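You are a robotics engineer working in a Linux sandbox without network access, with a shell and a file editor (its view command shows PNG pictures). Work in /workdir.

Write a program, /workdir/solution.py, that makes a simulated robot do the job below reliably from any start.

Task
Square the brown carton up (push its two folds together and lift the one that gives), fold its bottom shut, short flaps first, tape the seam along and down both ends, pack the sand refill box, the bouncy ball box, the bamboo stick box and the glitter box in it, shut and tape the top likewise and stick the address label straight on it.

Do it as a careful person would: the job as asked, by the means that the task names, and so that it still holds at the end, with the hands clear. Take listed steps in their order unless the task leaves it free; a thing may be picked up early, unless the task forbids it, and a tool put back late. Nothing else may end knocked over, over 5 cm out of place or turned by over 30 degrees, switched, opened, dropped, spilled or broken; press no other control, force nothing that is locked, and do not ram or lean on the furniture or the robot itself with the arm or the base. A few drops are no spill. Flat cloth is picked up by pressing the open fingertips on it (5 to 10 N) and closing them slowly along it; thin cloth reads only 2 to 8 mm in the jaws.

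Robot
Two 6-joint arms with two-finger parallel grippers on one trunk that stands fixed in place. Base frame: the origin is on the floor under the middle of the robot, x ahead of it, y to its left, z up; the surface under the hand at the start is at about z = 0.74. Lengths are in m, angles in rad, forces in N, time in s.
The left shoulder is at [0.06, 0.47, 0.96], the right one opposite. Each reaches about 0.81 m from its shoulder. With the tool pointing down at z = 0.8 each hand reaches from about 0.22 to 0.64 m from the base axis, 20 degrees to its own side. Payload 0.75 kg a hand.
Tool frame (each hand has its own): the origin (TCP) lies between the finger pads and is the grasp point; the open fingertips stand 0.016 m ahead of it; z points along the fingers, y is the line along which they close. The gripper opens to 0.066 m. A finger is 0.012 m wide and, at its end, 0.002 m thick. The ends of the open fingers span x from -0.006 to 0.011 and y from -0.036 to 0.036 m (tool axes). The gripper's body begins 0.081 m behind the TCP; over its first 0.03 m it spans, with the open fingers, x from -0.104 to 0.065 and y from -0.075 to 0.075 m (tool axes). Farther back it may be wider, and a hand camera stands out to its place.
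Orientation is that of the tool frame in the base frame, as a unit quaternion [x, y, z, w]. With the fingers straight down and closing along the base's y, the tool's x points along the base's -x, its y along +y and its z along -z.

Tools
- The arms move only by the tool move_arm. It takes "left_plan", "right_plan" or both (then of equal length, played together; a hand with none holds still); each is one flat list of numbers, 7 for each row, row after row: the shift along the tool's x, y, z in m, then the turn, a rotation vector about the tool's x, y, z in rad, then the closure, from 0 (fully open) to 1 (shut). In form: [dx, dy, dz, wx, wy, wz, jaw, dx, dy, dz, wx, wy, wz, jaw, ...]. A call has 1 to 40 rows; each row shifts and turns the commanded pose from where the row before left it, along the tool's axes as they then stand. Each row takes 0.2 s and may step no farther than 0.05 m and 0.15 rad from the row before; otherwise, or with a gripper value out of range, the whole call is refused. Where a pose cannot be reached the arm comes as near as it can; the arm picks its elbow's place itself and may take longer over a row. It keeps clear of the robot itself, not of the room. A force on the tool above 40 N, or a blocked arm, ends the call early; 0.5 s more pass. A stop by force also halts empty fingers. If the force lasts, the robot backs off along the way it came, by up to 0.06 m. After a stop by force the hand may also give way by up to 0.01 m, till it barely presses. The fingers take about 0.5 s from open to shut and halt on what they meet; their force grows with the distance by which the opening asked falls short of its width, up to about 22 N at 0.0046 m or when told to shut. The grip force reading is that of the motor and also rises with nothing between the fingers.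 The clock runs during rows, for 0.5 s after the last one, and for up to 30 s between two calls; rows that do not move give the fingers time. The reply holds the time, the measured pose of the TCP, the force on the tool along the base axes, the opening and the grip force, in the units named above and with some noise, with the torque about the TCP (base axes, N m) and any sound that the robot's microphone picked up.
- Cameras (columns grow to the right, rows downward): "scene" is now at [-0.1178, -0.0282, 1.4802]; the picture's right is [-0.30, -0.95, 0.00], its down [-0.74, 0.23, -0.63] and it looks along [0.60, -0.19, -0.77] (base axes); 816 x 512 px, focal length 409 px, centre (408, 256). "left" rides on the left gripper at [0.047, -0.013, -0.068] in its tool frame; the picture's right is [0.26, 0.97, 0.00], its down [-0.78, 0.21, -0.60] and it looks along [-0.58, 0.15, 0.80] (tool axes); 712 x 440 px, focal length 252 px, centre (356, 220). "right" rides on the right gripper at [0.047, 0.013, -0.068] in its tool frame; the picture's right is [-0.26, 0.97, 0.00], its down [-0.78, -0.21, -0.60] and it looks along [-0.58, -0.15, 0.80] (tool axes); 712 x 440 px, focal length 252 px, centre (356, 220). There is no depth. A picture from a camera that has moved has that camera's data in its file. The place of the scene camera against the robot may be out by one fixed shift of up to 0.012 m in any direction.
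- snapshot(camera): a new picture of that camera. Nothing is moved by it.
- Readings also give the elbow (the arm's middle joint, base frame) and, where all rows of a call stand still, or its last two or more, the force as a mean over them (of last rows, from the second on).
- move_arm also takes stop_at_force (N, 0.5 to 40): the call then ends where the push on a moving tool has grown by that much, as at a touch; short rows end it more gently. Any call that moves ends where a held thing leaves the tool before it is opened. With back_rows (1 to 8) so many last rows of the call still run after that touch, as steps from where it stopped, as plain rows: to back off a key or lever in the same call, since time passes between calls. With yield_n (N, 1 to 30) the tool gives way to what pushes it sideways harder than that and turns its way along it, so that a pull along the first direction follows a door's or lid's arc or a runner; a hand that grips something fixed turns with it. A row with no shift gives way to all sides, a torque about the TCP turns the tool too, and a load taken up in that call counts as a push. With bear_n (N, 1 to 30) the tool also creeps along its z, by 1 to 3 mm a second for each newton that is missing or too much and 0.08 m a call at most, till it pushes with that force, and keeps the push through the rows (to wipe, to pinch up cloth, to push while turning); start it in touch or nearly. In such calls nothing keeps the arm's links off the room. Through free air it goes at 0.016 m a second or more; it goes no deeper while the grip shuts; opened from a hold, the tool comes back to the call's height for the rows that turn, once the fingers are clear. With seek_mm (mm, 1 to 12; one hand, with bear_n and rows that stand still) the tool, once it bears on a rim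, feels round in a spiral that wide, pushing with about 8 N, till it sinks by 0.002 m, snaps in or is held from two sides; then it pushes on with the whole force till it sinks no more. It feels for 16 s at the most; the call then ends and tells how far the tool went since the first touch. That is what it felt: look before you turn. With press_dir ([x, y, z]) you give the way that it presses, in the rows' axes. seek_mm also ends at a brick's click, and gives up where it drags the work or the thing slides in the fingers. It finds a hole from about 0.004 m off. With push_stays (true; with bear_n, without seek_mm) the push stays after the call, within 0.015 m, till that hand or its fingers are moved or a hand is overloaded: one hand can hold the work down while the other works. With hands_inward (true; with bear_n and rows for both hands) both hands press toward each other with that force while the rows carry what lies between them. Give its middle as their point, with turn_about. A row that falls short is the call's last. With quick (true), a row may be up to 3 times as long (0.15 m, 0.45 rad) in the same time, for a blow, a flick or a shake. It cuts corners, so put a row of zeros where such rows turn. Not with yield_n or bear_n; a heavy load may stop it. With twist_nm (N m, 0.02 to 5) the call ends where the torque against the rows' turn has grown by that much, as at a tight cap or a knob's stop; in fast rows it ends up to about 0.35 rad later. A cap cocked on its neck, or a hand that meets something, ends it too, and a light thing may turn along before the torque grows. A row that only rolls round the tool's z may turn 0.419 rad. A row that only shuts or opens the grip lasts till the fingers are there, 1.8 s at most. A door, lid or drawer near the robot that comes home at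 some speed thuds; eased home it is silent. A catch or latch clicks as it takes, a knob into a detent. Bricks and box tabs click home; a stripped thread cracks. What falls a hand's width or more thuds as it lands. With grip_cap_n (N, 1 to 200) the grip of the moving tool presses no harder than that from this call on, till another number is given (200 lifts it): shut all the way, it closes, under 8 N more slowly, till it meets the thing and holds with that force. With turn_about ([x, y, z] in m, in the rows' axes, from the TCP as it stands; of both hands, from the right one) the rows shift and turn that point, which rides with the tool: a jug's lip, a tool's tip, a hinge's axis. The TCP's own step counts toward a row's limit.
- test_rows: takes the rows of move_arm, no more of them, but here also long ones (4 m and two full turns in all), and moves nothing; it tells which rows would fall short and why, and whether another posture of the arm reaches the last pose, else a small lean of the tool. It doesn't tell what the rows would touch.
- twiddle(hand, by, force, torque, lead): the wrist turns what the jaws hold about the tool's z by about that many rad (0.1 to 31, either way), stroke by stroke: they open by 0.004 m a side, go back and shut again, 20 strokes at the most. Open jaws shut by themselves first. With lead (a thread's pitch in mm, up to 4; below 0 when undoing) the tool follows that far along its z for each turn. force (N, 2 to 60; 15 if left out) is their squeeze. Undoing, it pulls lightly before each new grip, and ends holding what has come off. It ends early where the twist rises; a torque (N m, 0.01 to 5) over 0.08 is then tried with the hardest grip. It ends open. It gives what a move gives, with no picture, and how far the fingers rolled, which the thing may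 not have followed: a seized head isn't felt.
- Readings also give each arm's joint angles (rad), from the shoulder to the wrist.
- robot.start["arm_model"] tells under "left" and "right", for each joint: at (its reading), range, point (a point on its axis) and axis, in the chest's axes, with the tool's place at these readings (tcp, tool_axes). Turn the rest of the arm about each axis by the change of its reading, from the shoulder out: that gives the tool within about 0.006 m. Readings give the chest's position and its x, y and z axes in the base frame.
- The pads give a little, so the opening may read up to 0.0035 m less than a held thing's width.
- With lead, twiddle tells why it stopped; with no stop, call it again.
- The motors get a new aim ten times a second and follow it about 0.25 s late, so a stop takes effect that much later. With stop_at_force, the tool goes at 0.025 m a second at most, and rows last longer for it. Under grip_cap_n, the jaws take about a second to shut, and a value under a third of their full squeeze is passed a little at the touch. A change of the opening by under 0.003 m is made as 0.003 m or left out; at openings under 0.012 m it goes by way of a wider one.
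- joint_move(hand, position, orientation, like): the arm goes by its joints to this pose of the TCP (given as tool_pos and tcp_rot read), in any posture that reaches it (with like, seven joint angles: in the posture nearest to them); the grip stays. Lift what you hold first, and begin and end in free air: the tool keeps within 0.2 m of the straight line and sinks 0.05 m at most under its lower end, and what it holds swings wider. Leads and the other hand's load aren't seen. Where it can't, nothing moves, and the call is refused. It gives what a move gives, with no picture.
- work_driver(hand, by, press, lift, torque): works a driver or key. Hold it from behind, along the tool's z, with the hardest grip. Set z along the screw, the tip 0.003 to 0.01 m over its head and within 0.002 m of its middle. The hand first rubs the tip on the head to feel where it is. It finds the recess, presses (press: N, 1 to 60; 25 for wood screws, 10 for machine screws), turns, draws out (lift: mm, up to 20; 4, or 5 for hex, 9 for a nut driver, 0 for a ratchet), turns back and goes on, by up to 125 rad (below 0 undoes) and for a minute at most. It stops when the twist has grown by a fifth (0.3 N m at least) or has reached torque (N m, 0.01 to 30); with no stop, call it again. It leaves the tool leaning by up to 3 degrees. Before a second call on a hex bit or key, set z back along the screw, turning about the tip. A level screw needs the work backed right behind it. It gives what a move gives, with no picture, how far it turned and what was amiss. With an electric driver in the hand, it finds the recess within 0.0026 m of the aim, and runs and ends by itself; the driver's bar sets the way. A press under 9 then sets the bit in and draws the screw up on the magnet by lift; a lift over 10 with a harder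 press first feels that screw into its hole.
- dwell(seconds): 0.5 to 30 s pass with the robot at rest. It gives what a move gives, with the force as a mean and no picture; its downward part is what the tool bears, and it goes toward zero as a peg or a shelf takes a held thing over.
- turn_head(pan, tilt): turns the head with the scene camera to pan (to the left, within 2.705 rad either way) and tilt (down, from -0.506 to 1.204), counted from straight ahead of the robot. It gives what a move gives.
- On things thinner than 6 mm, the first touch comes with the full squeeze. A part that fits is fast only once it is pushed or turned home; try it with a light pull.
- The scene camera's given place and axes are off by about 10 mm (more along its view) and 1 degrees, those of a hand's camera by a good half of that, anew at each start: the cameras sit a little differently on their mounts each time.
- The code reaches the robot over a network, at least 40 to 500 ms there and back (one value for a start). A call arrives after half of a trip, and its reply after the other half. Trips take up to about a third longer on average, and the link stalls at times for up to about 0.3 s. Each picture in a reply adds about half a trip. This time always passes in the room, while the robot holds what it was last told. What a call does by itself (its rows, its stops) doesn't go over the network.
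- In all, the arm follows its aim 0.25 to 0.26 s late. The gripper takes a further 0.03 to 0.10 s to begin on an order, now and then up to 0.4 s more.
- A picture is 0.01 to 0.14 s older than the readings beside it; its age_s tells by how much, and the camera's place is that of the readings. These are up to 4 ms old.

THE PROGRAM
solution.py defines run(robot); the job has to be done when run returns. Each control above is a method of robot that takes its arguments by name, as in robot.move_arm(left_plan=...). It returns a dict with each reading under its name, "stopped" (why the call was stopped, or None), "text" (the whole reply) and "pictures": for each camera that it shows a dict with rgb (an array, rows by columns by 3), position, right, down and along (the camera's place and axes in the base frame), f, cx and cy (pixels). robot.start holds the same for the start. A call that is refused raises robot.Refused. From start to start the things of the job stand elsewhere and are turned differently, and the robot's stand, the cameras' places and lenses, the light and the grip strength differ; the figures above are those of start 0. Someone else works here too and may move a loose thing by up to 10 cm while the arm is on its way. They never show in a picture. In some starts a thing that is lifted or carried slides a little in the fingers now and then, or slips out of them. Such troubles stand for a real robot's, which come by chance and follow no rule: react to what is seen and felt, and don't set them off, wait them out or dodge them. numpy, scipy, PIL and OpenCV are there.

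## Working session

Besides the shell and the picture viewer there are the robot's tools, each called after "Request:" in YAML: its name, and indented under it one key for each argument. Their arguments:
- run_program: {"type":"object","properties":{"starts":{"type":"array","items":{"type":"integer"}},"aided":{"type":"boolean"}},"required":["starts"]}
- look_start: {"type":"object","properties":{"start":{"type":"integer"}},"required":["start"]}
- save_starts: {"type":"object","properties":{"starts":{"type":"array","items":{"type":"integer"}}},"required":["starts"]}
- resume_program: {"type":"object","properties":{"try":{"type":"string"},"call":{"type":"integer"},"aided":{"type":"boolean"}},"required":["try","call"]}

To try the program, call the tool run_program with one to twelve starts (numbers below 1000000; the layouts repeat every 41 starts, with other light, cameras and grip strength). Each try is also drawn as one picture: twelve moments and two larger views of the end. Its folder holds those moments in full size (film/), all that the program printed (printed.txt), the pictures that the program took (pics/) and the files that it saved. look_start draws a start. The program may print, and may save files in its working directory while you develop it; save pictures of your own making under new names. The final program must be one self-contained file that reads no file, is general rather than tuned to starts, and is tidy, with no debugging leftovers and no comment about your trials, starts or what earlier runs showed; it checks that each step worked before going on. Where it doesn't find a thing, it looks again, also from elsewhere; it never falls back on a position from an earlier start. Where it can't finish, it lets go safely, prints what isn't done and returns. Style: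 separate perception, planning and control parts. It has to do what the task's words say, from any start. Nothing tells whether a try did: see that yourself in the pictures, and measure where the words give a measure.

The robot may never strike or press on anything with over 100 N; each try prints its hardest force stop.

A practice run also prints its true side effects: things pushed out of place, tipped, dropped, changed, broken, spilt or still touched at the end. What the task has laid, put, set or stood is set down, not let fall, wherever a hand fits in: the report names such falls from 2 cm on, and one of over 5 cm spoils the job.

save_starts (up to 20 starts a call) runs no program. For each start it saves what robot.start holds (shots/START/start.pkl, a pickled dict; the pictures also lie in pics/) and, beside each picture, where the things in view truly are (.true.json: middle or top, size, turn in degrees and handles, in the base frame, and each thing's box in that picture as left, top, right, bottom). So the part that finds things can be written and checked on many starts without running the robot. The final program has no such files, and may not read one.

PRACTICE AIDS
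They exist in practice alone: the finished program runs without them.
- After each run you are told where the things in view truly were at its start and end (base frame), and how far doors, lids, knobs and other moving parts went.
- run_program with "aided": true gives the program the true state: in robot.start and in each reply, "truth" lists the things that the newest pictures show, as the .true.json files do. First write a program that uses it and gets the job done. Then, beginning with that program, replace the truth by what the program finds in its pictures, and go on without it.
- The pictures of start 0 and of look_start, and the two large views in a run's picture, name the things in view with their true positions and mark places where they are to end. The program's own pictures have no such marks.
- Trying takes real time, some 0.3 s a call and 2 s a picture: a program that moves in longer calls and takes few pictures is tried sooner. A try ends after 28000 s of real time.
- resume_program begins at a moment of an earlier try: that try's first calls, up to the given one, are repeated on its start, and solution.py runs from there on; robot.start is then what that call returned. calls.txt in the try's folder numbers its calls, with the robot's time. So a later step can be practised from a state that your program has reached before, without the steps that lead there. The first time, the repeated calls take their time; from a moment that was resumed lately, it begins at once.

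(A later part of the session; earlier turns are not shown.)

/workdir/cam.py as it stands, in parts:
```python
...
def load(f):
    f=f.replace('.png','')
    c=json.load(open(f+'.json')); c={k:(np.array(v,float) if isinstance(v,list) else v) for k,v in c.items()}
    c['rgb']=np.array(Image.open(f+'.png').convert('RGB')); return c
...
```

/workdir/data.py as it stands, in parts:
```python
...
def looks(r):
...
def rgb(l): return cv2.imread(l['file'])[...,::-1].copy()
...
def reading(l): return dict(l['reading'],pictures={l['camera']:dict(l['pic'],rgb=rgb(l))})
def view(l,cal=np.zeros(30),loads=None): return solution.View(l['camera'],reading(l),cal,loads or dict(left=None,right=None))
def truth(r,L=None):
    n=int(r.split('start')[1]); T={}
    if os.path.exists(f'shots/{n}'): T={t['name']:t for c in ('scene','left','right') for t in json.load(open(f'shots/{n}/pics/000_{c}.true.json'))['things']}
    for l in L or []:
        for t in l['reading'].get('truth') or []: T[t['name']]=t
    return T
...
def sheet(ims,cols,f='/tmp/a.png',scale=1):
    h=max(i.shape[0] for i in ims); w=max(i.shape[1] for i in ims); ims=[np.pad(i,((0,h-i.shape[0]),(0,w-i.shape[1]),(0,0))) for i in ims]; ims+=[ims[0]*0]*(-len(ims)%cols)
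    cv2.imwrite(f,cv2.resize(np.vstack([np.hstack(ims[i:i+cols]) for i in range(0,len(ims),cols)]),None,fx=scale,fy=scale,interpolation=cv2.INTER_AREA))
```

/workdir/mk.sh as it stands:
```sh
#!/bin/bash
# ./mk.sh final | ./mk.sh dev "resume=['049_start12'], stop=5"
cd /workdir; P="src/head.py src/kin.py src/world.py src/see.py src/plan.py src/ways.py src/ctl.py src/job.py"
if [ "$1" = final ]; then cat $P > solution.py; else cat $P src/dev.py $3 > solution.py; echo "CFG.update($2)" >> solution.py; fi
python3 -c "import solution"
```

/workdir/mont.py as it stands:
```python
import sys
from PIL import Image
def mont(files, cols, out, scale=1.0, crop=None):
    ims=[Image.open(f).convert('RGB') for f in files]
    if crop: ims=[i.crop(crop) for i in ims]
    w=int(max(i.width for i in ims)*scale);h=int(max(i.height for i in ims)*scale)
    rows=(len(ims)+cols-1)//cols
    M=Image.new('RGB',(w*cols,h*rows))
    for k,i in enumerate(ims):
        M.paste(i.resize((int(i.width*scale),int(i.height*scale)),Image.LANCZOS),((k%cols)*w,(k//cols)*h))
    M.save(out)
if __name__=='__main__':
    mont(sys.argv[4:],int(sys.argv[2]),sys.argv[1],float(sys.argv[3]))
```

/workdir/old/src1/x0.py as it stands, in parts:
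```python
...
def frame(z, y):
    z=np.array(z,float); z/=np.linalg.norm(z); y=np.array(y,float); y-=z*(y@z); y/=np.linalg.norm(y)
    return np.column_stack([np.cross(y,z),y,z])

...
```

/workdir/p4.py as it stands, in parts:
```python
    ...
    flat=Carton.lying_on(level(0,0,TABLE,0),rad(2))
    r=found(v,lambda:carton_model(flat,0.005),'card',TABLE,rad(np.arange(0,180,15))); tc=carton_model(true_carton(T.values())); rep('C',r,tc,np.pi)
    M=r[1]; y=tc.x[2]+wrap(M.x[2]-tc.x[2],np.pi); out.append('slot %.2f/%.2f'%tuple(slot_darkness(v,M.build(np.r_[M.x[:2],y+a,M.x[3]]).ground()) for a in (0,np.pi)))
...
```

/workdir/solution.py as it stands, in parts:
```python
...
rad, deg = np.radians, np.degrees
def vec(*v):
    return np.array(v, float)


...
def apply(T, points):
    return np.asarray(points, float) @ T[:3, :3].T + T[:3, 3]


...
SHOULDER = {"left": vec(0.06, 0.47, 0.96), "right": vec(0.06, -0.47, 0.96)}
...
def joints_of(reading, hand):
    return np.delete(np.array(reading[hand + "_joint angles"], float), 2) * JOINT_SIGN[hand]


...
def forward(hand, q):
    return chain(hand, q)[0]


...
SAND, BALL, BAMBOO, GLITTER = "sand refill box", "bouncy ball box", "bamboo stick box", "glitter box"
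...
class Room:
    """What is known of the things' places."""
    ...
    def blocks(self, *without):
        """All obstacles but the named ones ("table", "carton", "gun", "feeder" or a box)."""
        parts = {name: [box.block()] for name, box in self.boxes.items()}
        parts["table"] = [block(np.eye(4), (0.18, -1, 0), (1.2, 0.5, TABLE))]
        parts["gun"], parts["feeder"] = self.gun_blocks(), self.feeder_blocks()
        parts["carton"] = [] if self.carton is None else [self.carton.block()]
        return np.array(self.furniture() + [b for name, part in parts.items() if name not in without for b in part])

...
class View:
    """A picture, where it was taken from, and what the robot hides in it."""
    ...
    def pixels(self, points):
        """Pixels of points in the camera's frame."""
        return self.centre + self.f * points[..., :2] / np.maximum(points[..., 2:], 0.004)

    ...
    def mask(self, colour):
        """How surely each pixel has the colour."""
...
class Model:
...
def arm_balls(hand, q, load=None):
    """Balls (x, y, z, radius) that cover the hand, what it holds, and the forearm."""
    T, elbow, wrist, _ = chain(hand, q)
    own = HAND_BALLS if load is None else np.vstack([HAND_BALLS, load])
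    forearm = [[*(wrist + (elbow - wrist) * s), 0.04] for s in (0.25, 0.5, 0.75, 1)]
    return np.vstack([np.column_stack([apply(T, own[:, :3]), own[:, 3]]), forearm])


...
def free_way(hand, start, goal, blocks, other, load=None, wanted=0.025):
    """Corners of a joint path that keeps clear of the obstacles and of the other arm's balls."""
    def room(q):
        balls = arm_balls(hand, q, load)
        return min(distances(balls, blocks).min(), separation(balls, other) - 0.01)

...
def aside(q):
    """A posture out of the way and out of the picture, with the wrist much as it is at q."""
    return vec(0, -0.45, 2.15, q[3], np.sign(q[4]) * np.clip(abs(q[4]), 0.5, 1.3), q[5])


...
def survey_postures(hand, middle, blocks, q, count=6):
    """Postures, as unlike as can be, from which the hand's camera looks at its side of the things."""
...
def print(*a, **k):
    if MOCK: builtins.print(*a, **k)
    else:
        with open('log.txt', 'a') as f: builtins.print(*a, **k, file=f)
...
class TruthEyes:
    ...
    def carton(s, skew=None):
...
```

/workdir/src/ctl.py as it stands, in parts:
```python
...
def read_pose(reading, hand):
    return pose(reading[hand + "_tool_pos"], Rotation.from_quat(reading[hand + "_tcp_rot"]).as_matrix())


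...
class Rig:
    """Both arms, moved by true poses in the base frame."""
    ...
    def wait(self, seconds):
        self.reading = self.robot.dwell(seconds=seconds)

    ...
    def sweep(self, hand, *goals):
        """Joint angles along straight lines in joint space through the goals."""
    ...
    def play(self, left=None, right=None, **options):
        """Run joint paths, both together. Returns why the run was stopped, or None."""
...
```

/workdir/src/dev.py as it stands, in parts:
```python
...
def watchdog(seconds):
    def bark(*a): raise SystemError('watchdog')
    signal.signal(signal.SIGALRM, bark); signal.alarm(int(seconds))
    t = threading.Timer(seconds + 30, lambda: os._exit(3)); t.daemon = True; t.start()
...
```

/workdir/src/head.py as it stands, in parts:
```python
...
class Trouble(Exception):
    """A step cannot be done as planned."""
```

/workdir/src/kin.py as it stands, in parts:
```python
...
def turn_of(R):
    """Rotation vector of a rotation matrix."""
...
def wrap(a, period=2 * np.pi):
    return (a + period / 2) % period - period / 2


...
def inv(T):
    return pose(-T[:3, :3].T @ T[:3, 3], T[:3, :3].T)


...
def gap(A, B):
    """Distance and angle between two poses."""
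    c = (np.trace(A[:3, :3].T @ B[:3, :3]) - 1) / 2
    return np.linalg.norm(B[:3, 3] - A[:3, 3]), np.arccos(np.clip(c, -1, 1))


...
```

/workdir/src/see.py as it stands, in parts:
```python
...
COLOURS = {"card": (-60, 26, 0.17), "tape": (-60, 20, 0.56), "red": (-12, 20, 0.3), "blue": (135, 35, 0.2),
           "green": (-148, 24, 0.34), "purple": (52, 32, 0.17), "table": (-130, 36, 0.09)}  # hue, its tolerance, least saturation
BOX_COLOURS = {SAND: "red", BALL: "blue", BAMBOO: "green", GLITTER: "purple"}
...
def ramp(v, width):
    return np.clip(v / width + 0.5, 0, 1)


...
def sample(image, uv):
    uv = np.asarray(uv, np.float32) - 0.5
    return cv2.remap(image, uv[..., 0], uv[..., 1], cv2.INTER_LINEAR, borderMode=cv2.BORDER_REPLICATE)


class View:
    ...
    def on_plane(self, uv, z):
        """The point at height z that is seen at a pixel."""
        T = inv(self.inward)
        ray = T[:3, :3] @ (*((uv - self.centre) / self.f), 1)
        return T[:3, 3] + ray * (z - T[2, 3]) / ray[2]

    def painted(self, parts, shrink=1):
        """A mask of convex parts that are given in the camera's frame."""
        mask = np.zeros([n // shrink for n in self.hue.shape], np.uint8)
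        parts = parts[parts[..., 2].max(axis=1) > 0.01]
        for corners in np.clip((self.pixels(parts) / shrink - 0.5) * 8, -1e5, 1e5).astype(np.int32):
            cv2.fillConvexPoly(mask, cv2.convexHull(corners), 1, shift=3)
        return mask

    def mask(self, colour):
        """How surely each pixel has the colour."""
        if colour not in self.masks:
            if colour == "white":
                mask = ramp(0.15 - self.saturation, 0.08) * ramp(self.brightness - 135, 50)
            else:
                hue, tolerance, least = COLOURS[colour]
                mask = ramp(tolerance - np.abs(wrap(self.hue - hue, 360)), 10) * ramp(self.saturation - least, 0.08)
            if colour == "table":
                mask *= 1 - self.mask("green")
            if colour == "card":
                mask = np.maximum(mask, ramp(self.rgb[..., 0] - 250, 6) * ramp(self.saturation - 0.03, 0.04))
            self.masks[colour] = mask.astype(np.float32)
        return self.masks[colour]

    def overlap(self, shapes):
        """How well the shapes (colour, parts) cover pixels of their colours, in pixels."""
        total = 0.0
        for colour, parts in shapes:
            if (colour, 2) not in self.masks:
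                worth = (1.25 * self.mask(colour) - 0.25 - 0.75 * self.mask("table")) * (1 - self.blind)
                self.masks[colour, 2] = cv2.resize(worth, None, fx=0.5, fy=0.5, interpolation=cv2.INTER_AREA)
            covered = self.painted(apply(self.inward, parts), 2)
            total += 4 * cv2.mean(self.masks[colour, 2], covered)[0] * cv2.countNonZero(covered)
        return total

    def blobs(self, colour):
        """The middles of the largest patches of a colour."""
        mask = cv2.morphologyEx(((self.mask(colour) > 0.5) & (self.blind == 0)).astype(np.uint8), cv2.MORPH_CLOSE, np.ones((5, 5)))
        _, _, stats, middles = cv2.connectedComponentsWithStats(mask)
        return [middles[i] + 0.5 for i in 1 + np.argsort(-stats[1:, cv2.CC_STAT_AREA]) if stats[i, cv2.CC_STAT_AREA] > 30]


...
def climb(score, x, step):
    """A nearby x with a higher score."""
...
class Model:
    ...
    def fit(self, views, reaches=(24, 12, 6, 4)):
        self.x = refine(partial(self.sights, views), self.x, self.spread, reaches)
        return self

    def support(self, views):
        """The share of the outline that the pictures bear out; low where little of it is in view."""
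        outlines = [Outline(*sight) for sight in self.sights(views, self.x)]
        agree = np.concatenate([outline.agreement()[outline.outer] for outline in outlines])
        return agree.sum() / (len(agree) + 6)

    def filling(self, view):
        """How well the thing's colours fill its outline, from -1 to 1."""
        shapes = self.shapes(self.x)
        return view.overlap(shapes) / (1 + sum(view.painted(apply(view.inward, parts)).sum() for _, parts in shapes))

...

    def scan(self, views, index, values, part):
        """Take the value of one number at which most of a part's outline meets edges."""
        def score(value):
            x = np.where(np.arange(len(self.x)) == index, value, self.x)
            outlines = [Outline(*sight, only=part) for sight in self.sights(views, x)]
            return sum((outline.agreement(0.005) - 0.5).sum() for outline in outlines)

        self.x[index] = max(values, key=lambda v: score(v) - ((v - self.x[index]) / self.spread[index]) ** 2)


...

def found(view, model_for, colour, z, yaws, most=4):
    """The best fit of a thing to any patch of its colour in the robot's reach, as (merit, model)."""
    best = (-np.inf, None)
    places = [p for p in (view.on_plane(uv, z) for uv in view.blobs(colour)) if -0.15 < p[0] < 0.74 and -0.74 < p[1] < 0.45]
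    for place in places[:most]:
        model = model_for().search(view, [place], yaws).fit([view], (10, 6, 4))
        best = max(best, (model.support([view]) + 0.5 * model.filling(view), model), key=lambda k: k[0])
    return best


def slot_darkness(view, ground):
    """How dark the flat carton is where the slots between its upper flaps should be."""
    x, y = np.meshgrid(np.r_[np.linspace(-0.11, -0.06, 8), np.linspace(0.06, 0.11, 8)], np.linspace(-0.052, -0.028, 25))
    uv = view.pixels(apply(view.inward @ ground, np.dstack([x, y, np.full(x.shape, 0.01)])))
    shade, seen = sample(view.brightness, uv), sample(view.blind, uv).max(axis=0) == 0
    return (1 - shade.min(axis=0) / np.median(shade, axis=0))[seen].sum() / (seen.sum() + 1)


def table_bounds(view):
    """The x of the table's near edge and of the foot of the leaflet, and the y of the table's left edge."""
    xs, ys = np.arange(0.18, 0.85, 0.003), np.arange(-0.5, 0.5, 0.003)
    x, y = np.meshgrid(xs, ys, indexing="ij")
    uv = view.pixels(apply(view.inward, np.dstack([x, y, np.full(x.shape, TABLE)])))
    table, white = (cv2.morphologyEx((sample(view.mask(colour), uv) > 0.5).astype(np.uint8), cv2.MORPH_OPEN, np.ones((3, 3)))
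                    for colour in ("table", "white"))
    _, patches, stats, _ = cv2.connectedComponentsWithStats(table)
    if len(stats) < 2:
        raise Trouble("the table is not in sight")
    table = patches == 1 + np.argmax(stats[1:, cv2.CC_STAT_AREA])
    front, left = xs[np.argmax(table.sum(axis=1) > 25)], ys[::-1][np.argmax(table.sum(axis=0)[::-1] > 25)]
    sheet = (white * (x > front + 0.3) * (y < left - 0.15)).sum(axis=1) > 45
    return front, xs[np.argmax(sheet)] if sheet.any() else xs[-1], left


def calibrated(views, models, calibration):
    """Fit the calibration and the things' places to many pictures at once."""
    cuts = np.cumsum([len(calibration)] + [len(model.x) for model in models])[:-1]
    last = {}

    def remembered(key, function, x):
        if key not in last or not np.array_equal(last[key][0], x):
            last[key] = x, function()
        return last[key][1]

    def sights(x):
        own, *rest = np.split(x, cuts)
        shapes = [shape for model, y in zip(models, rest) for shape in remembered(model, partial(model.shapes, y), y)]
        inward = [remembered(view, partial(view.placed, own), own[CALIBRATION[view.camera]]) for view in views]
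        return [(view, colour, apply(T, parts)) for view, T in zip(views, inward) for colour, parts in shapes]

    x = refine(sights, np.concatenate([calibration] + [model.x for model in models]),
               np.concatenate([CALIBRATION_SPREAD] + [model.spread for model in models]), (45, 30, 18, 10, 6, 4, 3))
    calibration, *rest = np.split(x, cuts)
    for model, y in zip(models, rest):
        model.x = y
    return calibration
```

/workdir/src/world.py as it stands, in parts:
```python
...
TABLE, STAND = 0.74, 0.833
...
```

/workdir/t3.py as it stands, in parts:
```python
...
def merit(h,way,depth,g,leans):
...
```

Request:
resume_program:
  try: "056_start8"
  call: 16

```text
start 8: the program ran to its end; ended at 37 s after 2 calls; force stops 0; side effects: none; picture: runs/057_start8/film.png
truly, at the start (base frame, m): brown carton middle [0.318, -0.297, 0.742], turned -97.0 degrees; sand refill box middle [0.298, 0.033, 0.758], turned -78.0 degrees; brown carton inside top [0.273, -0.291, 0.813], turned -97.0 degrees; bouncy ball box middle [0.427, -0.006, 0.757], turned -13.0 degrees; bamboo stick box middle [0.33, -0.124, 0.755], turned 115.0 degrees; glitter box middle [0.431, -0.127, 0.756], turned -60.0 degrees; address label middle [0.532, -0.019, 0.815], turned -89.0 degrees; brown carton back top flap middle [0.385, -0.447, 0.751], turned to 0.0 degrees (shut 90.0, open 0.0); brown carton back wall middle [0.3, -0.436, 0.751], turned to 178.0 degrees (shut 90.0, open 0.0); brown carton front top flap middle [0.403, -0.308, 0.742], turned to 0.0 degrees (shut 90.0, open 0.0); brown carton left top flap middle [0.403, -0.278, 0.748], turned to 0.0 degrees (shut 90.0, open 0.0); brown carton left wall middle [0.322, -0.267,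 0.748], turned to 2.0 degrees (shut 90.0, open 0.0); brown carton back bottom flap middle [0.214, -0.425, 0.751], turned to 0.0 degrees (shut 90.0, open 0.0); brown carton front bottom flap middle [0.232, -0.286, 0.742], turned to 0.0 degrees (shut 90.0, open 0.0); brown carton left bottom flap middle [0.24, -0.256, 0.748], turned to 0.0 degrees (shut 90.0, open 0.0); label feeder middle [0.558, -0.018, 0.777], turned -89.0 degrees
truly, at the end (base frame, m): brown carton middle [0.318, -0.297, 0.742], turned -97.0 degrees; sand refill box middle [0.298, 0.033, 0.758], turned -78.0 degrees; brown carton inside top [0.273, -0.291, 0.813], turned -97.0 degrees; bouncy ball box middle [0.427, -0.006, 0.757], turned -13.0 degrees; bamboo stick box middle [0.33, -0.124, 0.755], turned 115.0 degrees; glitter box middle [0.431, -0.127, 0.756], turned -60.0 degrees; address label middle [0.532, -0.019, 0.815], turned -89.0 degrees; brown carton right top flap middle [0.378, -0.476, 0.744], turned to -0.0 degrees (shut 90.0, open 0.0); brown carton back top flap middle [0.385, -0.447, 0.751], turned to 0.0 degrees (shut 90.0, open 0.0); brown carton right wall middle [0.296, -0.466, 0.744], turned to 2.0 degrees (shut 90.0, open 0.0); brown carton back wall middle [0.3, -0.436, 0.751], turned to 178.0 degrees (shut 90.0, open 0.0); red tape gun middle [0.412, -0.638, 0.769], turned -9.0 degrees; brown carton back bottom flap middle [0.214, -0.425, 0.751], turned to 0.0 degrees (shut 90.0, open 0.0); brown carton front top flap middle [0.403, -0.308, 0.742], turned to 0.0 degrees (shut 90.0, open 0.0); brown carton left top flap middle [0.403, -0.278, 0.748], turned to 0.0 degrees (shut 90.0, open 0.0); brown carton left wall middle [0.322, -0.267, 0.748], turned to 2.0 degrees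 (shut 90.0, open 0.0)
truly, parts that move: brown carton back top flap turns from 90 (shut) to 0 (open) degrees: 0 at the start, 0 to 0 on the way, 0 at the end; brown carton back wall turns from 90 (shut) to 0 (open) degrees: 178 at the start, 178 to 178 on the way, 178 at the end; brown carton front top flap turns from 90 (shut) to 0 (open) degrees: 0 at the start, 0 to 0 on the way, 0 at the end; brown carton left top flap turns from 90 (shut) to 0 (open) degrees: 0 at the start, 0 to 0 on the way, 0 at the end; brown carton left wall turns from 90 (shut) to 0 (open) degrees: 2 at the start, 2 to 2 on the way, 2 at the end; brown carton back bottom flap turns from 90 (shut) to 0 (open) degrees: 0 at the start, 0 to 0 on the way, 0 at the end; brown carton front bottom flap turns from 90 (shut) to 0 (open) degrees: 0 at the start, 0 to 0 on the way, 0 at the end; brown carton left bottom flap turns from 90 (shut) to 0 (open) degrees: 0 at the start, 0 to 0 on the way, 0 at the end
```

```bash
cd /workdir && cat runs/057_start8/log.txt | cut -c1-600
```

```text
[ 0.002 -0.459  2.168 -0.003  1.286  0.258] [ 0.028 -0.435  2.157  1.824  0.466  0.754]
12
None
t: 35.0
left_tool_pos: [0.4608, 0.5697, 1.2095]
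left_tcp_rot: [0.625, 0.345, 0.7, 0.016]
left_force: [2.5, -0.9, -4.5]
left_wrist_torque: [0.03, -0.03, -0.01]
left_opening: 0.0659
left_grasp_force: 0.0
left_joint angles: [-0.031, -0.436, 0.0, 2.154, -1.824, 0.466, -0.754]
left_elbow: [-0.013, 0.468, 1.257]
right_tool_pos: [0.3524, -0.5241, 0.887]
right_tcp_rot: [-0.456, 0.838, 0.289, -0.082]
right_force: [-10.9, 4.2, -0.7]
right_wrist_torque: [-0.22, -0.25, -0.03]
right_opening: 0.0659
right_grasp_force: 0.1
right_joint angles: [-0.351, 0.326, 0.0, 1.866, 0.25, 1.515, -1.435]
right_elbow: [0.203, -0.522, 1.2249]
right joints allow a turn about the tool's z of: [4.363, -1.571]
chest position: [-0.0002, -0.0001, 0.9601]
chest axes: [[1.0, 0.0, 0.0], [0.0, 1.0, 0.0], [0.0, 0.0, 1.0]]
head pan, tilt: [-0.152, 1.0]
(np.float64(0.0017508099718021785), np.float64(0.009450814422885308))
[-0.351  0.328  1.862  0.25   1.517 -1.436]
```

```bash
cd /workdir && ./mk.sh dev "stop=1" && python3 - <<'E'
import os
os.environ['MOCK']='1'
from data import *
from solution import *
from builtins import print
L=looks('056_start8'); room=Room(); room.__dict__.update(L[-1]['room'])
q=vec(0,-0.45,2.15,0,1.286,0.258)
print(room.gun, room.carton.frame[:3,3])
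P=survey_postures('right',room.carton.frame[:3,3],room.blocks(),q)
for p in P: print(p, forward('right',p)[:3,3],forward('right',p)[:3,2])
print(np.array(free_way('right',q,P[0],room.blocks(),arm_balls('left',aside(joints_of(L[-1]['reading'],'left'))))))
E
grep -n "def play" -A14 runs/056_start8/solution.py | head -5;  python3 mont.py /tmp/a.png 1 1.0 runs/056_start8/film/11_38s.png
```

```text
[[ 0.988  0.156  0.     0.317]
 [-0.156  0.988  0.    -0.64 ]
 [ 0.     0.     1.     0.769]
 [ 0.     0.     0.     1.   ]] [ 0.309 -0.366  0.746]
[-1.115 -0.085  2.699  0.953  1.155  1.566] [ 0.253 -0.525  0.882] [ 0.557  0.557 -0.616]
[ 0.192 -0.213  2.24   0.233  1.085  1.835] [ 0.319 -0.378  0.938] [ 0.     0.208 -0.978]
[ 0.666  0.905  1.1   -0.105  2.038  1.613] [ 0.377 -0.244  0.849] [-0.557 -0.557 -0.616]
[-0.344  0.322  1.867  0.248  1.518 -1.43 ] [ 0.352 -0.522  0.888] [-0.406  0.406 -0.819]
[ 0.475 -0.995  2.871 -0.396  0.749 -1.648] [ 0.234 -0.439  0.92 ] [ 0.574 -0.    -0.819]
[ 1.317  0.251  2.199 -0.77   1.349 -1.618] [ 0.253 -0.268  0.882] [ 0.557 -0.557 -0.616]
[[ 0.    -0.45   2.15   0.     1.286  0.258]
 [ 0.    -0.45   2.15   0.     1.286  0.258]
 [-0.558 -0.267  2.425  0.476  1.221  0.912]
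 [-1.115 -0.085  2.699  0.953  1.155  1.566]
 [-1.115 -0.085  2.699  0.953  1.155  1.566]]
1272:    def play(self, left=None, right=None, **options):
1273-        """Run joint paths, both together. Returns why the run was stopped, or None."""
1274-        paths = {h: list(p) for h, p in zip(HANDS, (left, right)) if p is not None}
1275-        n = max(map(len, paths.values()))
1276-        last, rows = {h: self.arms[h].command for h in paths}, []
```

View /tmp/a.png

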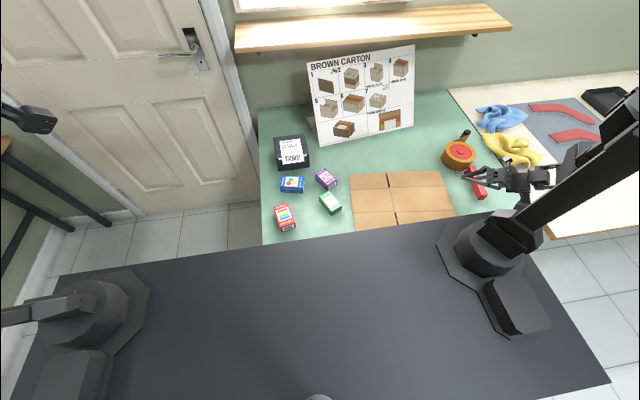

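```bash
cd /workdir && cat > /tmp/extra.py <<'E'
def run(robot):
    watchdog(200)
    rig = Rig(robot)
    a = joints_of(rig.reading,'right'); b = vec(-1.115,-0.085,2.699,0.953,1.155,1.566)
    way = rig.sweep('right', (a+b)/2, b); print(len(way))
    T = rig.arms['right'].command; plan = []
    for q in way:
        s = inv(T) @ forward('right', q); T = forward('right', q); plan += [*s[:3, 3], *turn_of(s[:3, :3]), 0]
    print(robot.test_rows(right_plan=[float(v) for v in plan])['text'])
    print(rig.play(right=way)); print([l for l in rig.reading['text'].split('\n') if not l.startswith(('left','chest'))]); print(gap(read_pose(rig.reading,'right'), rig.arms['right'].command))
    rig.wait(1); print(joints_of(rig.reading,'right'))
E
./mk.sh dev "stop=1" /tmp/extra.py
```

```text
(no output)
```

Request:
resume_program:
  try: "056_start8"
  call: 16

```text
start 8: the program ran to its end; ended at 39 s after 3 calls; force stops 0; side effects: none; picture: runs/058_start8/film.png
truly, at the start (base frame, m): brown carton middle [0.318, -0.297, 0.742], turned -97.0 degrees; sand refill box middle [0.298, 0.033, 0.758], turned -78.0 degrees; brown carton inside top [0.273, -0.291, 0.813], turned -97.0 degrees; bouncy ball box middle [0.427, -0.006, 0.757], turned -13.0 degrees; bamboo stick box middle [0.33, -0.124, 0.755], turned 115.0 degrees; glitter box middle [0.431, -0.127, 0.756], turned -60.0 degrees; address label middle [0.532, -0.019, 0.815], turned -89.0 degrees; brown carton back top flap middle [0.385, -0.447, 0.751], turned to 0.0 degrees (shut 90.0, open 0.0); brown carton back wall middle [0.3, -0.436, 0.751], turned to 178.0 degrees (shut 90.0, open 0.0); brown carton front top flap middle [0.403, -0.308, 0.742], turned to 0.0 degrees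 (shut 90.0, open 0.0); brown carton left top flap middle [0.403, -0.278, 0.748], turned to 0.0 degrees (shut 90.0, open 0.0); brown carton left wall middle [0.322, -0.267, 0.748], turned to 2.0 degrees (shut 90.0, open 0.0); brown carton back bottom flap middle [0.214, -0.425, 0.751], turned to 0.0 degrees (shut 90.0, open 0.0); brown carton front bottom flap middle [0.232, -0.286, 0.742], turned to 0.0 degrees (shut 90.0, open 0.0); brown carton left bottom flap middle [0.24, -0.256, 0.748], turned to 0.0 degrees (shut 90.0, open 0.0); label feeder middle [0.558, -0.018, 0.777], turned -89.0 degrees
truly, at the end (base frame, m): brown carton middle [0.318, -0.297, 0.742], turned -97.0 degrees; sand refill box middle [0.298, 0.033, 0.758], turned -78.0 degrees; brown carton inside top [0.273, -0.291, 0.813], turned -97.0 degrees; bouncy ball box middle [0.427, -0.006, 0.757], turned -13.0 degrees; bamboo stick box middle [0.33, -0.124, 0.755], turned 115.0 degrees; glitter box middle [0.431, -0.127, 0.756], turned -60.0 degrees; address label middle [0.532, -0.019, 0.815], turned -89.0 degrees; brown carton right wall middle [0.296, -0.466, 0.744], turned to 2.0 degrees (shut 90.0, open 0.0); brown carton right bottom flap middle [0.214, -0.455, 0.744], turned to -0.0 degrees (shut 90.0, open 0.0); brown carton back wall middle [0.3, -0.436, 0.751], turned to 178.0 degrees (shut 90.0, open 0.0); brown carton back bottom flap middle [0.214, -0.425, 0.751], turned to 0.0 degrees (shut 90.0, open 0.0); brown carton right top flap middle [0.378, -0.476, 0.744], turned to -0.0 degrees (shut 90.0, open 0.0); brown carton back top flap middle [0.385, -0.447, 0.751], turned to 0.0 degrees (shut 90.0, open 0.0); red tape gun middle [0.412, -0.638, 0.769], turned -9.0 degrees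; brown carton front bottom flap middle [0.232, -0.286, 0.742], turned to 0.0 degrees (shut 90.0, open 0.0); brown carton front top flap middle [0.403, -0.308, 0.742], turned to 0.0 degrees (shut 90.0, open 0.0)
truly, parts that move: brown carton back top flap turns from 90 (shut) to 0 (open) degrees: 0 at the start, 0 to 0 on the way, 0 at the end; brown carton back wall turns from 90 (shut) to 0 (open) degrees: 178 at the start, 178 to 178 on the way, 178 at the end; brown carton front top flap turns from 90 (shut) to 0 (open) degrees: 0 at the start, 0 to 0 on the way, 0 at the end; brown carton left top flap turns from 90 (shut) to 0 (open) degrees: 0 at the start, 0 to 0 on the way, 0 at the end; brown carton left wall turns from 90 (shut) to 0 (open) degrees: 2 at the start, 2 to 2 on the way, 2 at the end; brown carton back bottom flap turns from 90 (shut) to 0 (open) degrees: 0 at the start, 0 to 0 on the way, 0 at the end; brown carton front bottom flap turns from 90 (shut) to 0 (open) degrees: 0 at the start, 0 to 0 on the way, 0 at the end; brown carton left bottom flap turns from 90 (shut) to 0 (open) degrees: 0 at the start, 0 to 0 on the way, 0 at the end
```

```bash
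cd /workdir && cat runs/058_start8/log.txt | cut -c1-1200
```

```text
25
right hand would fall short: row 25 (row 25: the arm would meet the robot's body; short by 0.003 m and 0.122 rad; no clear posture reaches the last pose from here; it does with the tool turned by [-0.157, 0.209, 0.052] rad about the base axes)
the arm fell short
['t: 37.4', 'right_tool_pos: [0.2554, -0.5159, 0.887]', 'right_tcp_rot: [0.907, 0.016, 0.268, -0.324]', 'right_force: [1.7, -3.4, 3.6]', 'right_wrist_torque: [0.22, -0.07, 0.23]', 'right_opening: 0.0659', 'right_grasp_force: 0.1', 'right_joint angles: [-1.026, -0.112, 0.0, 2.66, 0.892, 1.171, 1.468]', 'right_elbow: [0.073, -0.492, 1.2649]', "right hand out of reach, approached as far as the arm can: row 24 (row 24: the arm would meet the robot's body; short by 0.003 m and 0.122 rad)", "right joints allow a turn about the tool's z of: [0.175, -4.538]", 'head pan, tilt: [-0.152, 1.0]']
(np.float64(0.0), np.float64(2.9802322387695312e-08))
[-1.026 -0.112  2.662  0.892  1.171  1.468]
```

```bash
cd /workdir && python3 - <<'E'
import os
os.environ['MOCK']='1'
from solution import *
from builtins import print
for q in (vec(-1.026,-0.112,2.662,0.892,1.171,1.468),vec(-1.115,-0.085,2.699,0.953,1.155,1.566),vec(0.475,-0.995,2.871,-0.396,0.749,-1.648)):
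    b=arm_balls('right',q); d=np.hypot(*(b[:,:2]-SHOULDER['right'][:2]).T)-b[:,3]; i=np.argsort(d)[:4]; print(i,d[i],b[i,:3].ravel())
E
```

```text
[16 15 14 12] [-0.014  0.027  0.069  0.095] [ 0.073 -0.492  1.265  0.095 -0.528  1.203  0.117 -0.563  1.14   0.133 -0.569  0.917]
[16 15 14 12] [-0.006  0.032  0.069  0.078] [ 0.075 -0.5    1.264  0.092 -0.534  1.199  0.108 -0.568  1.134  0.123 -0.555  0.916]
[13  9 14  8] [-0.035  0.025  0.036  0.057] [ 0.056 -0.472  1.106  0.119 -0.439  1.083 -0.008 -0.505  1.128  0.148 -0.439  1.042]
```

```bash
cd /workdir && python3 - <<'E'
from data import *
from solution import *
from builtins import print
ims=[]
for n in (0,1,8,14,22,28):
    L=looks(f'056_start{n}'); T=truth(f'056_start{n}',L); v=view(L[0])
    uv=v.pixels(apply(v.inward,T[BAMBOO]['centre'])).astype(int)
    c=lambda im:cv2.resize(im[uv[1]-32:uv[1]+32,uv[0]-32:uv[0]+32],None,fx=4,fy=4,interpolation=cv2.INTER_NEAREST)
    g=lambda m:np.dstack([(np.clip(m,0,1)*255).astype(np.uint8)]*3)
    ims.append(np.vstack([c(rgb(L[0])[...,::-1]),c(np.dstack([v.mask('white'),v.mask('green'),v.mask('table')])*255).astype(np.uint8),c(g(v.saturation/0.8))]))
    print(n,T.get('carton leaflet'))
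sheet(ims,6)
E
```

```text
0 {'name': 'carton leaflet', 'centre': [0.774, -0.272, 0.873], 'size': [0.42, 0.193, 0.265], 'yaw': -89.0, 'tilt': 0, 'foot_top_z': [0.74, 1.005]}
1 {'name': 'carton leaflet', 'centre': [0.765, -0.153, 0.873], 'size': [0.42, 0.193, 0.265], 'yaw': -93.0, 'tilt': 0, 'foot_top_z': [0.74, 1.005]}
8 None
14 None
22 {'name': 'carton leaflet', 'centre': [0.699, -0.233, 0.873], 'size': [0.42, 0.193, 0.265], 'yaw': -91.0, 'tilt': 0, 'foot_top_z': [0.74, 1.005], 'box': [239, 221, 586, 440]}
28 None
```

View /tmp/a.png

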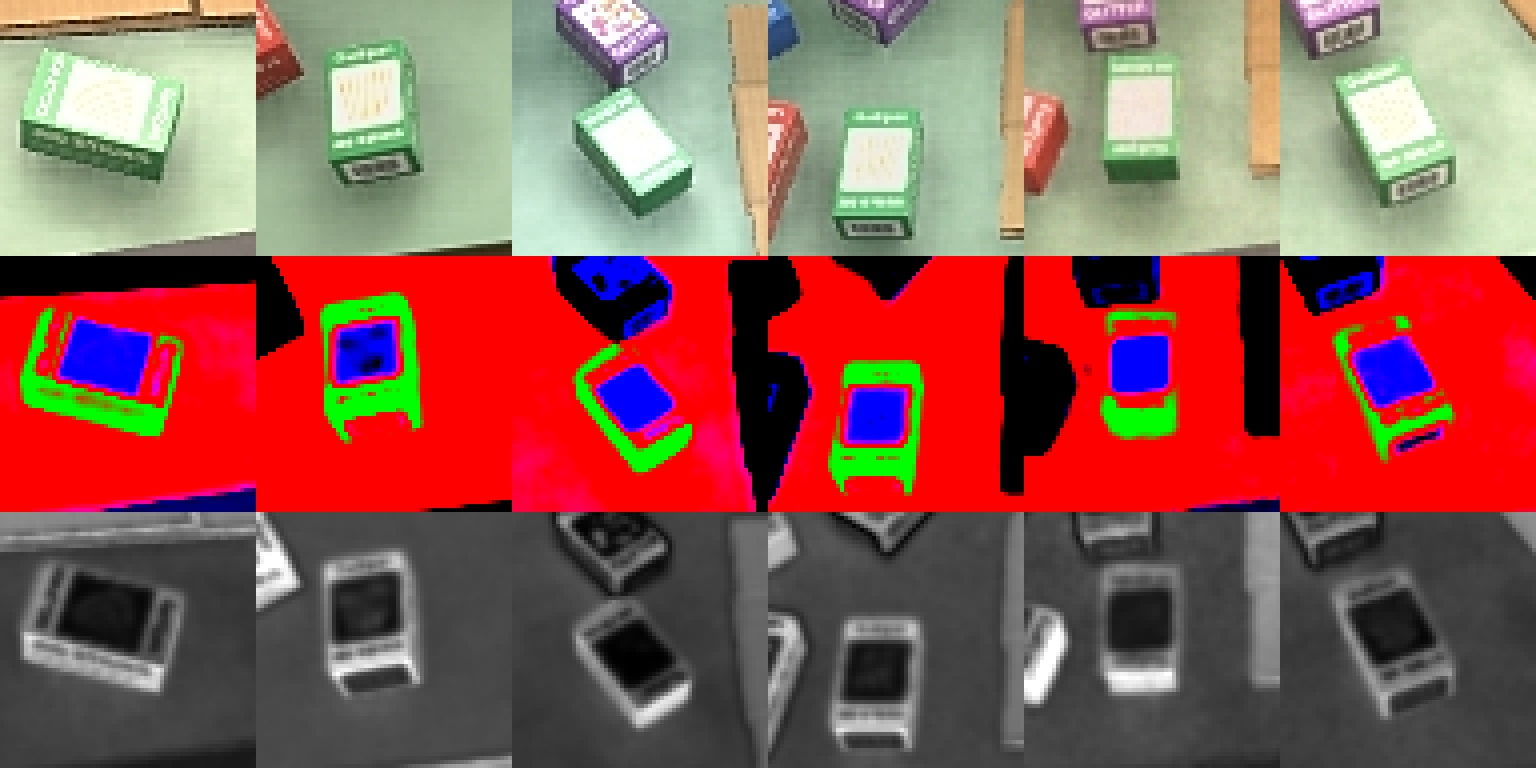

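```bash
cd /workdir && python3 - <<'E'
import re
s=open('src/see.py').read()
a=s.index('    def mask(self, colour):'); b=s.index('    def overlap(self, shapes):')
s=s[:a]+'''    def mask(self, colour):
        """How surely each pixel belongs to a thing of the colour."""
        if colour not in self.masks:
            if colour == "white":
                mask = ramp(0.15 - self.saturation, 0.08) * ramp(self.brightness - 135, 50)
            else:
                hue, tolerance, least = COLOURS[colour]
                mask = ramp(tolerance - np.abs(wrap(self.hue - hue, 360)), 10)
                if colour == "green" and mask.max() > 0.5:
                    least = np.clip(np.median(self.saturation[mask > 0.5]) + 0.09, least, 0.36)
                mask *= ramp(self.saturation - least, 0.08)
            if colour == "table":
                mask *= 1 - self.mask("green")
            elif colour == "card":
                mask = np.maximum(mask, ramp(self.rgb[..., 0] - 250, 6) * ramp(self.saturation - 0.03, 0.04))
            elif colour in BOX_COLOURS.values():
                mask = np.maximum(mask, 0.8 * self.filled(mask))
            self.masks[colour] = mask.astype(np.float32)
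        return self.masks[colour]

    @staticmethod
    def filled(mask):
        """The patches of a mask together with the print that they enclose."""
        closed = cv2.morphologyEx((mask > 0.5).astype(np.uint8), cv2.MORPH_CLOSE, np.ones((5, 5)))
        hulls = np.zeros_like(closed)
        for contour in cv2.findContours(closed, cv2.RETR_EXTERNAL, cv2.CHAIN_APPROX_SIMPLE)[0]:
            hull = cv2.convexHull(contour)
            if cv2.contourArea(contour) > 0.2 * cv2.contourArea(hull) > 5:
                cv2.fillConvexPoly(hulls, hull, 1)
        return cv2.erode(hulls, np.ones((3, 3)))

'''+s[b:]
s=s.replace('"green": (-148, 24, 0.34)','"green": (-148, 24, 0.26)')
a=s.index('    def filling(self, view):'); b=s.index('    def scan(self')
s=s[:a]+'''    def merit(self, views):
        """The support, and half as much again where the thing's colours fill its outline."""
        shapes = self.shapes(self.x)
        area = sum((view.painted(apply(view.inward, parts)) > view.blind).sum() for view in views for _, parts in shapes)
        return self.support(views) + 0.5 * sum(view.overlap(shapes) for view in views) / (area + 50)

    def search(self, views, places, yaws):
        """Take the place and yaw at which the thing best covers its colours."""
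        def score(x):
            shapes = self.shapes(x)
            return sum(view.overlap(shapes) * (1 if view.camera == "scene" else 0.1) for view in views)

        seeds = sorted((np.r_[place[:2], yaw, self.x[3:]] for place in places for yaw in yaws), key=score)[-2:]
        step = np.r_[0.012, 0.012, 0.12, np.zeros(len(self.x) - 3)]
        step[3:4] = 0.5 * self.spread[3:4]
        self.x = max((climb(score, seed, step) for seed in seeds), key=score)
        return self

'''+s[b:]
a=s.index('def found(view'); b=s.index('def slot_darkness')
s=s[:a]+'''def found(views, model_for, colour, z, yaws, most=4, within=lambda place: True):
    """The best fit of a thing to any patch of its colour in the robot's reach, as (merit, model)."""
    best, places = (-np.inf, None), []
    for place in (view.on_plane(uv, z) for view in views for uv in view.blobs(colour)[:2 * most]):
        if -0.15 < place[0] < 0.74 and -0.74 < place[1] < 0.45 and within(place) and all(np.linalg.norm(place - p) > 0.03 for p in places):
            places.append(place)
    for place in places[:most]:
        model = model_for().search(views, [place], yaws).fit(views, (10, 6, 4))
        best = max(best, (model.merit(views), model), key=lambda k: k[0])
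    return best


'''+s[b:]
a=s.index('def table_bounds'); b=s.index('def calibrated')
s=s[:a]+'''def table_bounds(view):
    """The x of the table's near edge and of the foot of the leaflet, and the y of the table's left edge."""
    xs, ys = np.arange(0.18, 0.85, 0.003), np.arange(-0.6, 0.5, 0.003)
    x, y = np.meshgrid(xs, ys, indexing="ij")
    uv = view.pixels(apply(view.inward, np.dstack([x, y, np.full(x.shape, TABLE)])))
    table = cv2.morphologyEx((sample(view.mask("table"), uv) > 0.5).astype(np.uint8), cv2.MORPH_OPEN, np.ones((3, 3)))
    _, patches, stats, _ = cv2.connectedComponentsWithStats(table)
    if len(stats) < 2:
        raise Trouble("the table is not in sight")
    main = patches == 1 + np.argmax(stats[1:, cv2.CC_STAT_AREA])
    front, left = xs[np.argmax(main.sum(axis=1) > 25)], ys[::-1][np.argmax(main.sum(axis=0)[::-1] > 25)]
    ends = (table * x).max(axis=0)[(ys > left - 0.6) & (ys < left - 0.25)]
    return front, np.median(ends), left


'''+s[b:]
open('src/see.py','w').write(s)
p=open('p4.py').read()
p=p.replace("found(v,","found([v],")
open('p4.py','w').write(p)
E
./mk.sh dev "stop=1" && timeout 500 python3 p4.py all
```

```text
0 C 1.43 slot 0.49/0.01 G 1.26 L 1.36 sa 1.25 bo 1.23 ba 1.01 gl 1.08 [234 690 228] [0.774, -0.272, 0.873] 0.7s
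1 C 1.37 slot 0.43/0.01 G 1.16 L 1.37 sa 1.24 bo 1.18 ba 1.08 gl 0.74 [249 681 369] [0.765, -0.153, 0.873] 0.5s
8 C 1.30 slot 0.36/0.02 G 1.18 L 1.31 sa 1.07 bo 1.24 ba 1.20 gl 0.94 [201 615 195]  0.5s
14 C 1.32 slot 0.41/0.01 G 1.17 BAD[-33 23]1 L 1.30 sa 1.06 bo 0.97 ba 1.22 gl 0.90 [189 636 231]  0.4s
22 C 1.11 slot 0.31/0.01 G 1.21 L 1.32 sa 1.25 bo 0.88 ba 0.35 gl 0.54 [225 615 219] [0.699, -0.233, 0.873] 0.5s
28 C 1.36 slot 0.39/0.01 G 1.23 L 1.31 sa 1.18 bo 0.99 ba 0.09 gl 0.81 [246 717 129]  0.3s
0 C 1.45 slot 0.44/0.01 G 1.26 L 0.99 BAD[133 4]-17 sa 1.27 bo 1.25 ba 1.03 gl 1.04 [231 690 225]  0.5s
1 C 1.34 slot 0.41/0.01 G 1.08 L 1.33 sa 1.25 bo 1.19 ba 1.19 gl 0.76 [252 684 372]  0.5s
2 C 1.39 slot 0.44/0.01 G 1.25 L 0.76 BAD[42 -24]43 sa 1.18 bo 1.09 ba 1.04 gl 0.86 [219 651 258]  0.5s
3 C 1.31 slot 0.43/0.01 G 1.16 L 1.28 sa 0.86 bo 1.18 ba 1.03 gl 1.08 [222 669 252]  0.5s
4 C 1.35 slot 0.38/0.01 G 1.14 L 1.12 BAD[-317 -771]23 sa 1.16 bo 1.23 ba 1.15 gl 0.79 [255 723 213]  0.5s
5 C 0.98 BAD[10 -40]-0 slot 0.47/0.01 G 1.14 BAD[11 -44]-0 L 0.82 BAD[80 -15]80 sa 1.20 bo 1.06 ba 0.94 gl 1.08 [252 720 243]  0.5s
6 C 1.10 slot 0.36/0.01 G 1.22 L 0.69 BAD[-428 -636]-53 sa 1.11 bo 1.14 ba 0.96 gl 1.21 [309 726 210]  0.5s
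7 C 1.34 slot 0.38/0.00 G 1.18 L 1.31 sa 1.00 bo 1.26 ba 1.23 gl 1.01 [222 707 270]  0.4s
8 C 1.24 slot 0.43/0.01 G 1.16 L 0.48 BAD[-113 -70]-0 sa 0.81 bo 1.10 ba 1.21 gl 0.71 [204 617 189]  0.5s
9 C 1.42 slot 0.57/0.01 G 1.26 L 0.54 BAD[-599 -731]-42 sa 1.28 bo 1.25 ba 1.21 gl 1.12 [258 714 189]  0.5s
10 C 1.25 BAD[6 -524]-70 slot 0.08/0.16 G 1.21 L 0.80 BAD[88 -202]80 sa 1.24 bo 1.12 ba 1.09 gl 1.12 [246 669 291]  0.6s
11 C 1.24 slot 0.38/0.01 G 1.18 L 1.22 sa 1.22 bo 1.08 ba 1.26 gl 1.18 [243 681 297]  0.5s
12 C 1.32 slot 0.39/0.02 G 1.23 L 1.02 BAD[99 1]83 sa 1.10 bo 1.25 ba 1.22 gl 1.05 [255 711 252]  0.6s
13 C 1.31 slot 0.46/0.01 G 1.25 L 0.95 BAD[-529 -726]18 sa 0.61 bo 1.07 ba 1.16 gl 0.51 [252 705 288]  0.6s
14 C 1.39 slot 0.37/0.01 G 1.20 L 1.30 sa 1.08 bo 1.00 ba 1.20 gl 0.93 [186 594 222]  0.3s
15 C 1.28 slot 0.41/0.01 G 1.22 L 1.19 sa 1.25 bo 1.21 ba 1.14 gl 0.92 [240 672 273]  0.6s
16 C 1.29 slot 0.34/0.01 G 1.17 L 1.35 sa 1.09 bo 1.14 ba 1.27 gl 0.91 [225 657 231]  0.6s
17 C 1.33 slot 0.27/0.01 G 1.18 L 0.74 BAD[-12 18]20 sa 1.14 bo 1.20 ba 1.22 gl 0.80 [213 666 210]  0.3s
18 C 1.41 BAD[-42 6]1 slot 0.49/0.01 G 1.22 BAD[-44 10]1 L 0.78 BAD[-367 -750]-20 sa 1.07 BAD[-40 4]0 bo 0.98 BAD[-46 1]0 ba 1.13 BAD[-42 3]-1 gl 1.08 BAD[-45 3]1 [210 675 264]  0.4s
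19 C 1.40 slot 0.35/0.01 G 1.20 L 0.82 BAD[-291 -763]29 sa 1.04 bo 1.23 ba 1.09 gl 1.10 [237 696 171]  0.5s
20 C 1.22 BAD[94 -601]88 slot 0.22/0.13 G 1.23 L 1.17 sa 1.17 bo 0.82 ba 0.29 gl 0.79 [252 690 285]  0.5s
21 C 1.29 slot 0.46/0.01 G 1.27 L 1.32 sa 1.17 bo 1.10 ba 1.23 gl 1.08 [243 705 264]  0.5s
22 C 1.09 slot 0.38/0.01 G 1.23 L 1.33 sa 1.24 bo 0.79 ba 0.19 gl 0.56 [225 615 216] [0.699, -0.233, 0.873] 0.6s
23 C 1.35 slot 0.39/0.01 G 1.27 L 1.06 sa 0.77 bo 1.03 ba 0.33 BAD[37 57]71 gl 1.12 [246 714 156]  0.6s
24 C 1.38 slot 0.41/0.01 G 1.19 L 1.20 sa 1.00 bo 1.01 ba 1.10 gl 0.57 [240 672 297]  0.6s
25 C 1.41 slot 0.51/0.01 G 1.24 L 1.34 sa 1.26 bo 1.15 ba 1.12 gl 1.01 [240 645 255]  0.4s
26 C 1.34 slot 0.35/0.01 G 1.21 L 1.10 BAD[-294 -810]8 sa 1.16 bo 1.15 ba 1.11 gl 1.11 [294 723 243]  0.5s
27 C 0.93 BAD[-11 -69]89 slot 0.02/0.00 G 1.21 L 0.31 BAD[-258 154]-7 sa 1.23 BAD[42 -10]-1 bo 1.15 BAD[47 -12]0 ba 1.13 BAD[39 -14]-0 gl 0.56 BAD[50 -17]-1 [279 759 -276]  0.4s
28 C 1.28 slot 0.39/0.01 G 1.26 L 0.64 BAD[-558 -661]88 sa 1.21 bo 1.09 ba -0.12 BAD[14 107]-7 gl 0.72 [246 717 114]  0.4s
29 C 1.32 slot 0.59/0.01 G 1.26 L 1.36 sa 1.12 bo 1.16 ba 1.19 gl 1.01 [264 729 285]  0.5s
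30 C 0.95 slot 0.42/0.01 G 1.22 L 1.06 sa 1.15 bo 1.01 ba 1.28 gl 0.81 [258 672 255]  0.4s
```

```bash
cd /workdir && cat > p5.py <<'E'
from data import *
from solution import *
from builtins import print
ims=[]
for n in (0,8,20,22,23,28):
    v=View('scene',pickle.load(open(f'shots/{n}/start.pkl','rb')),np.zeros(30),dict(left=None,right=None)); T=truth(f'x_start{n}')
    uv=v.pixels(apply(v.inward,T[BAMBOO]['centre'])).astype(int)
    c=lambda im:cv2.resize(im[uv[1]-40:uv[1]+40,uv[0]-40:uv[0]+40],None,fx=3,fy=3,interpolation=cv2.INTER_NEAREST)
    g=lambda m:np.dstack([(np.clip(m,0,1)*255).astype(np.uint8)]*3)
    R=v.saturation*np.cos(rad(v.hue)); B=v.saturation*np.sin(rad(v.hue)); t=v.mask('table')>0.5
    print(n,np.median(R[t]),np.median(B[t]),np.median(v.hue[t]),np.percentile(R[t],[5,95]),'min',c(R).min())
    ims.append(np.vstack([c(v.rgb[...,::-1].astype(np.uint8)),c(np.dstack([v.mask('white'),v.mask('green'),v.mask('table')])*255).astype(np.uint8),c(g((np.median(R[t])-R)/0.25))]))
sheet(ims,6)
E
python3 p5.py
```

```text
0 -0.09464837 -0.19498347 -116.00414 [-0.124 -0.059] min -0.5069447
8 -0.09306097 -0.122939356 -126.091034 [-0.188 -0.02 ] min -0.6424728
20 -0.09851744 -0.19505289 -116.91372 [-0.123 -0.053] min -0.5018553
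22 -0.050978664 -0.21813035 -103.06311 [-0.078 -0.02 ] min -0.5498918
23 -0.034002528 -0.17037511 -100.77558 [-0.18  -0.016] min -0.5601045
28 -0.08968066 -0.19953823 -114.36672 [-0.111 -0.052] min -0.34903052
```

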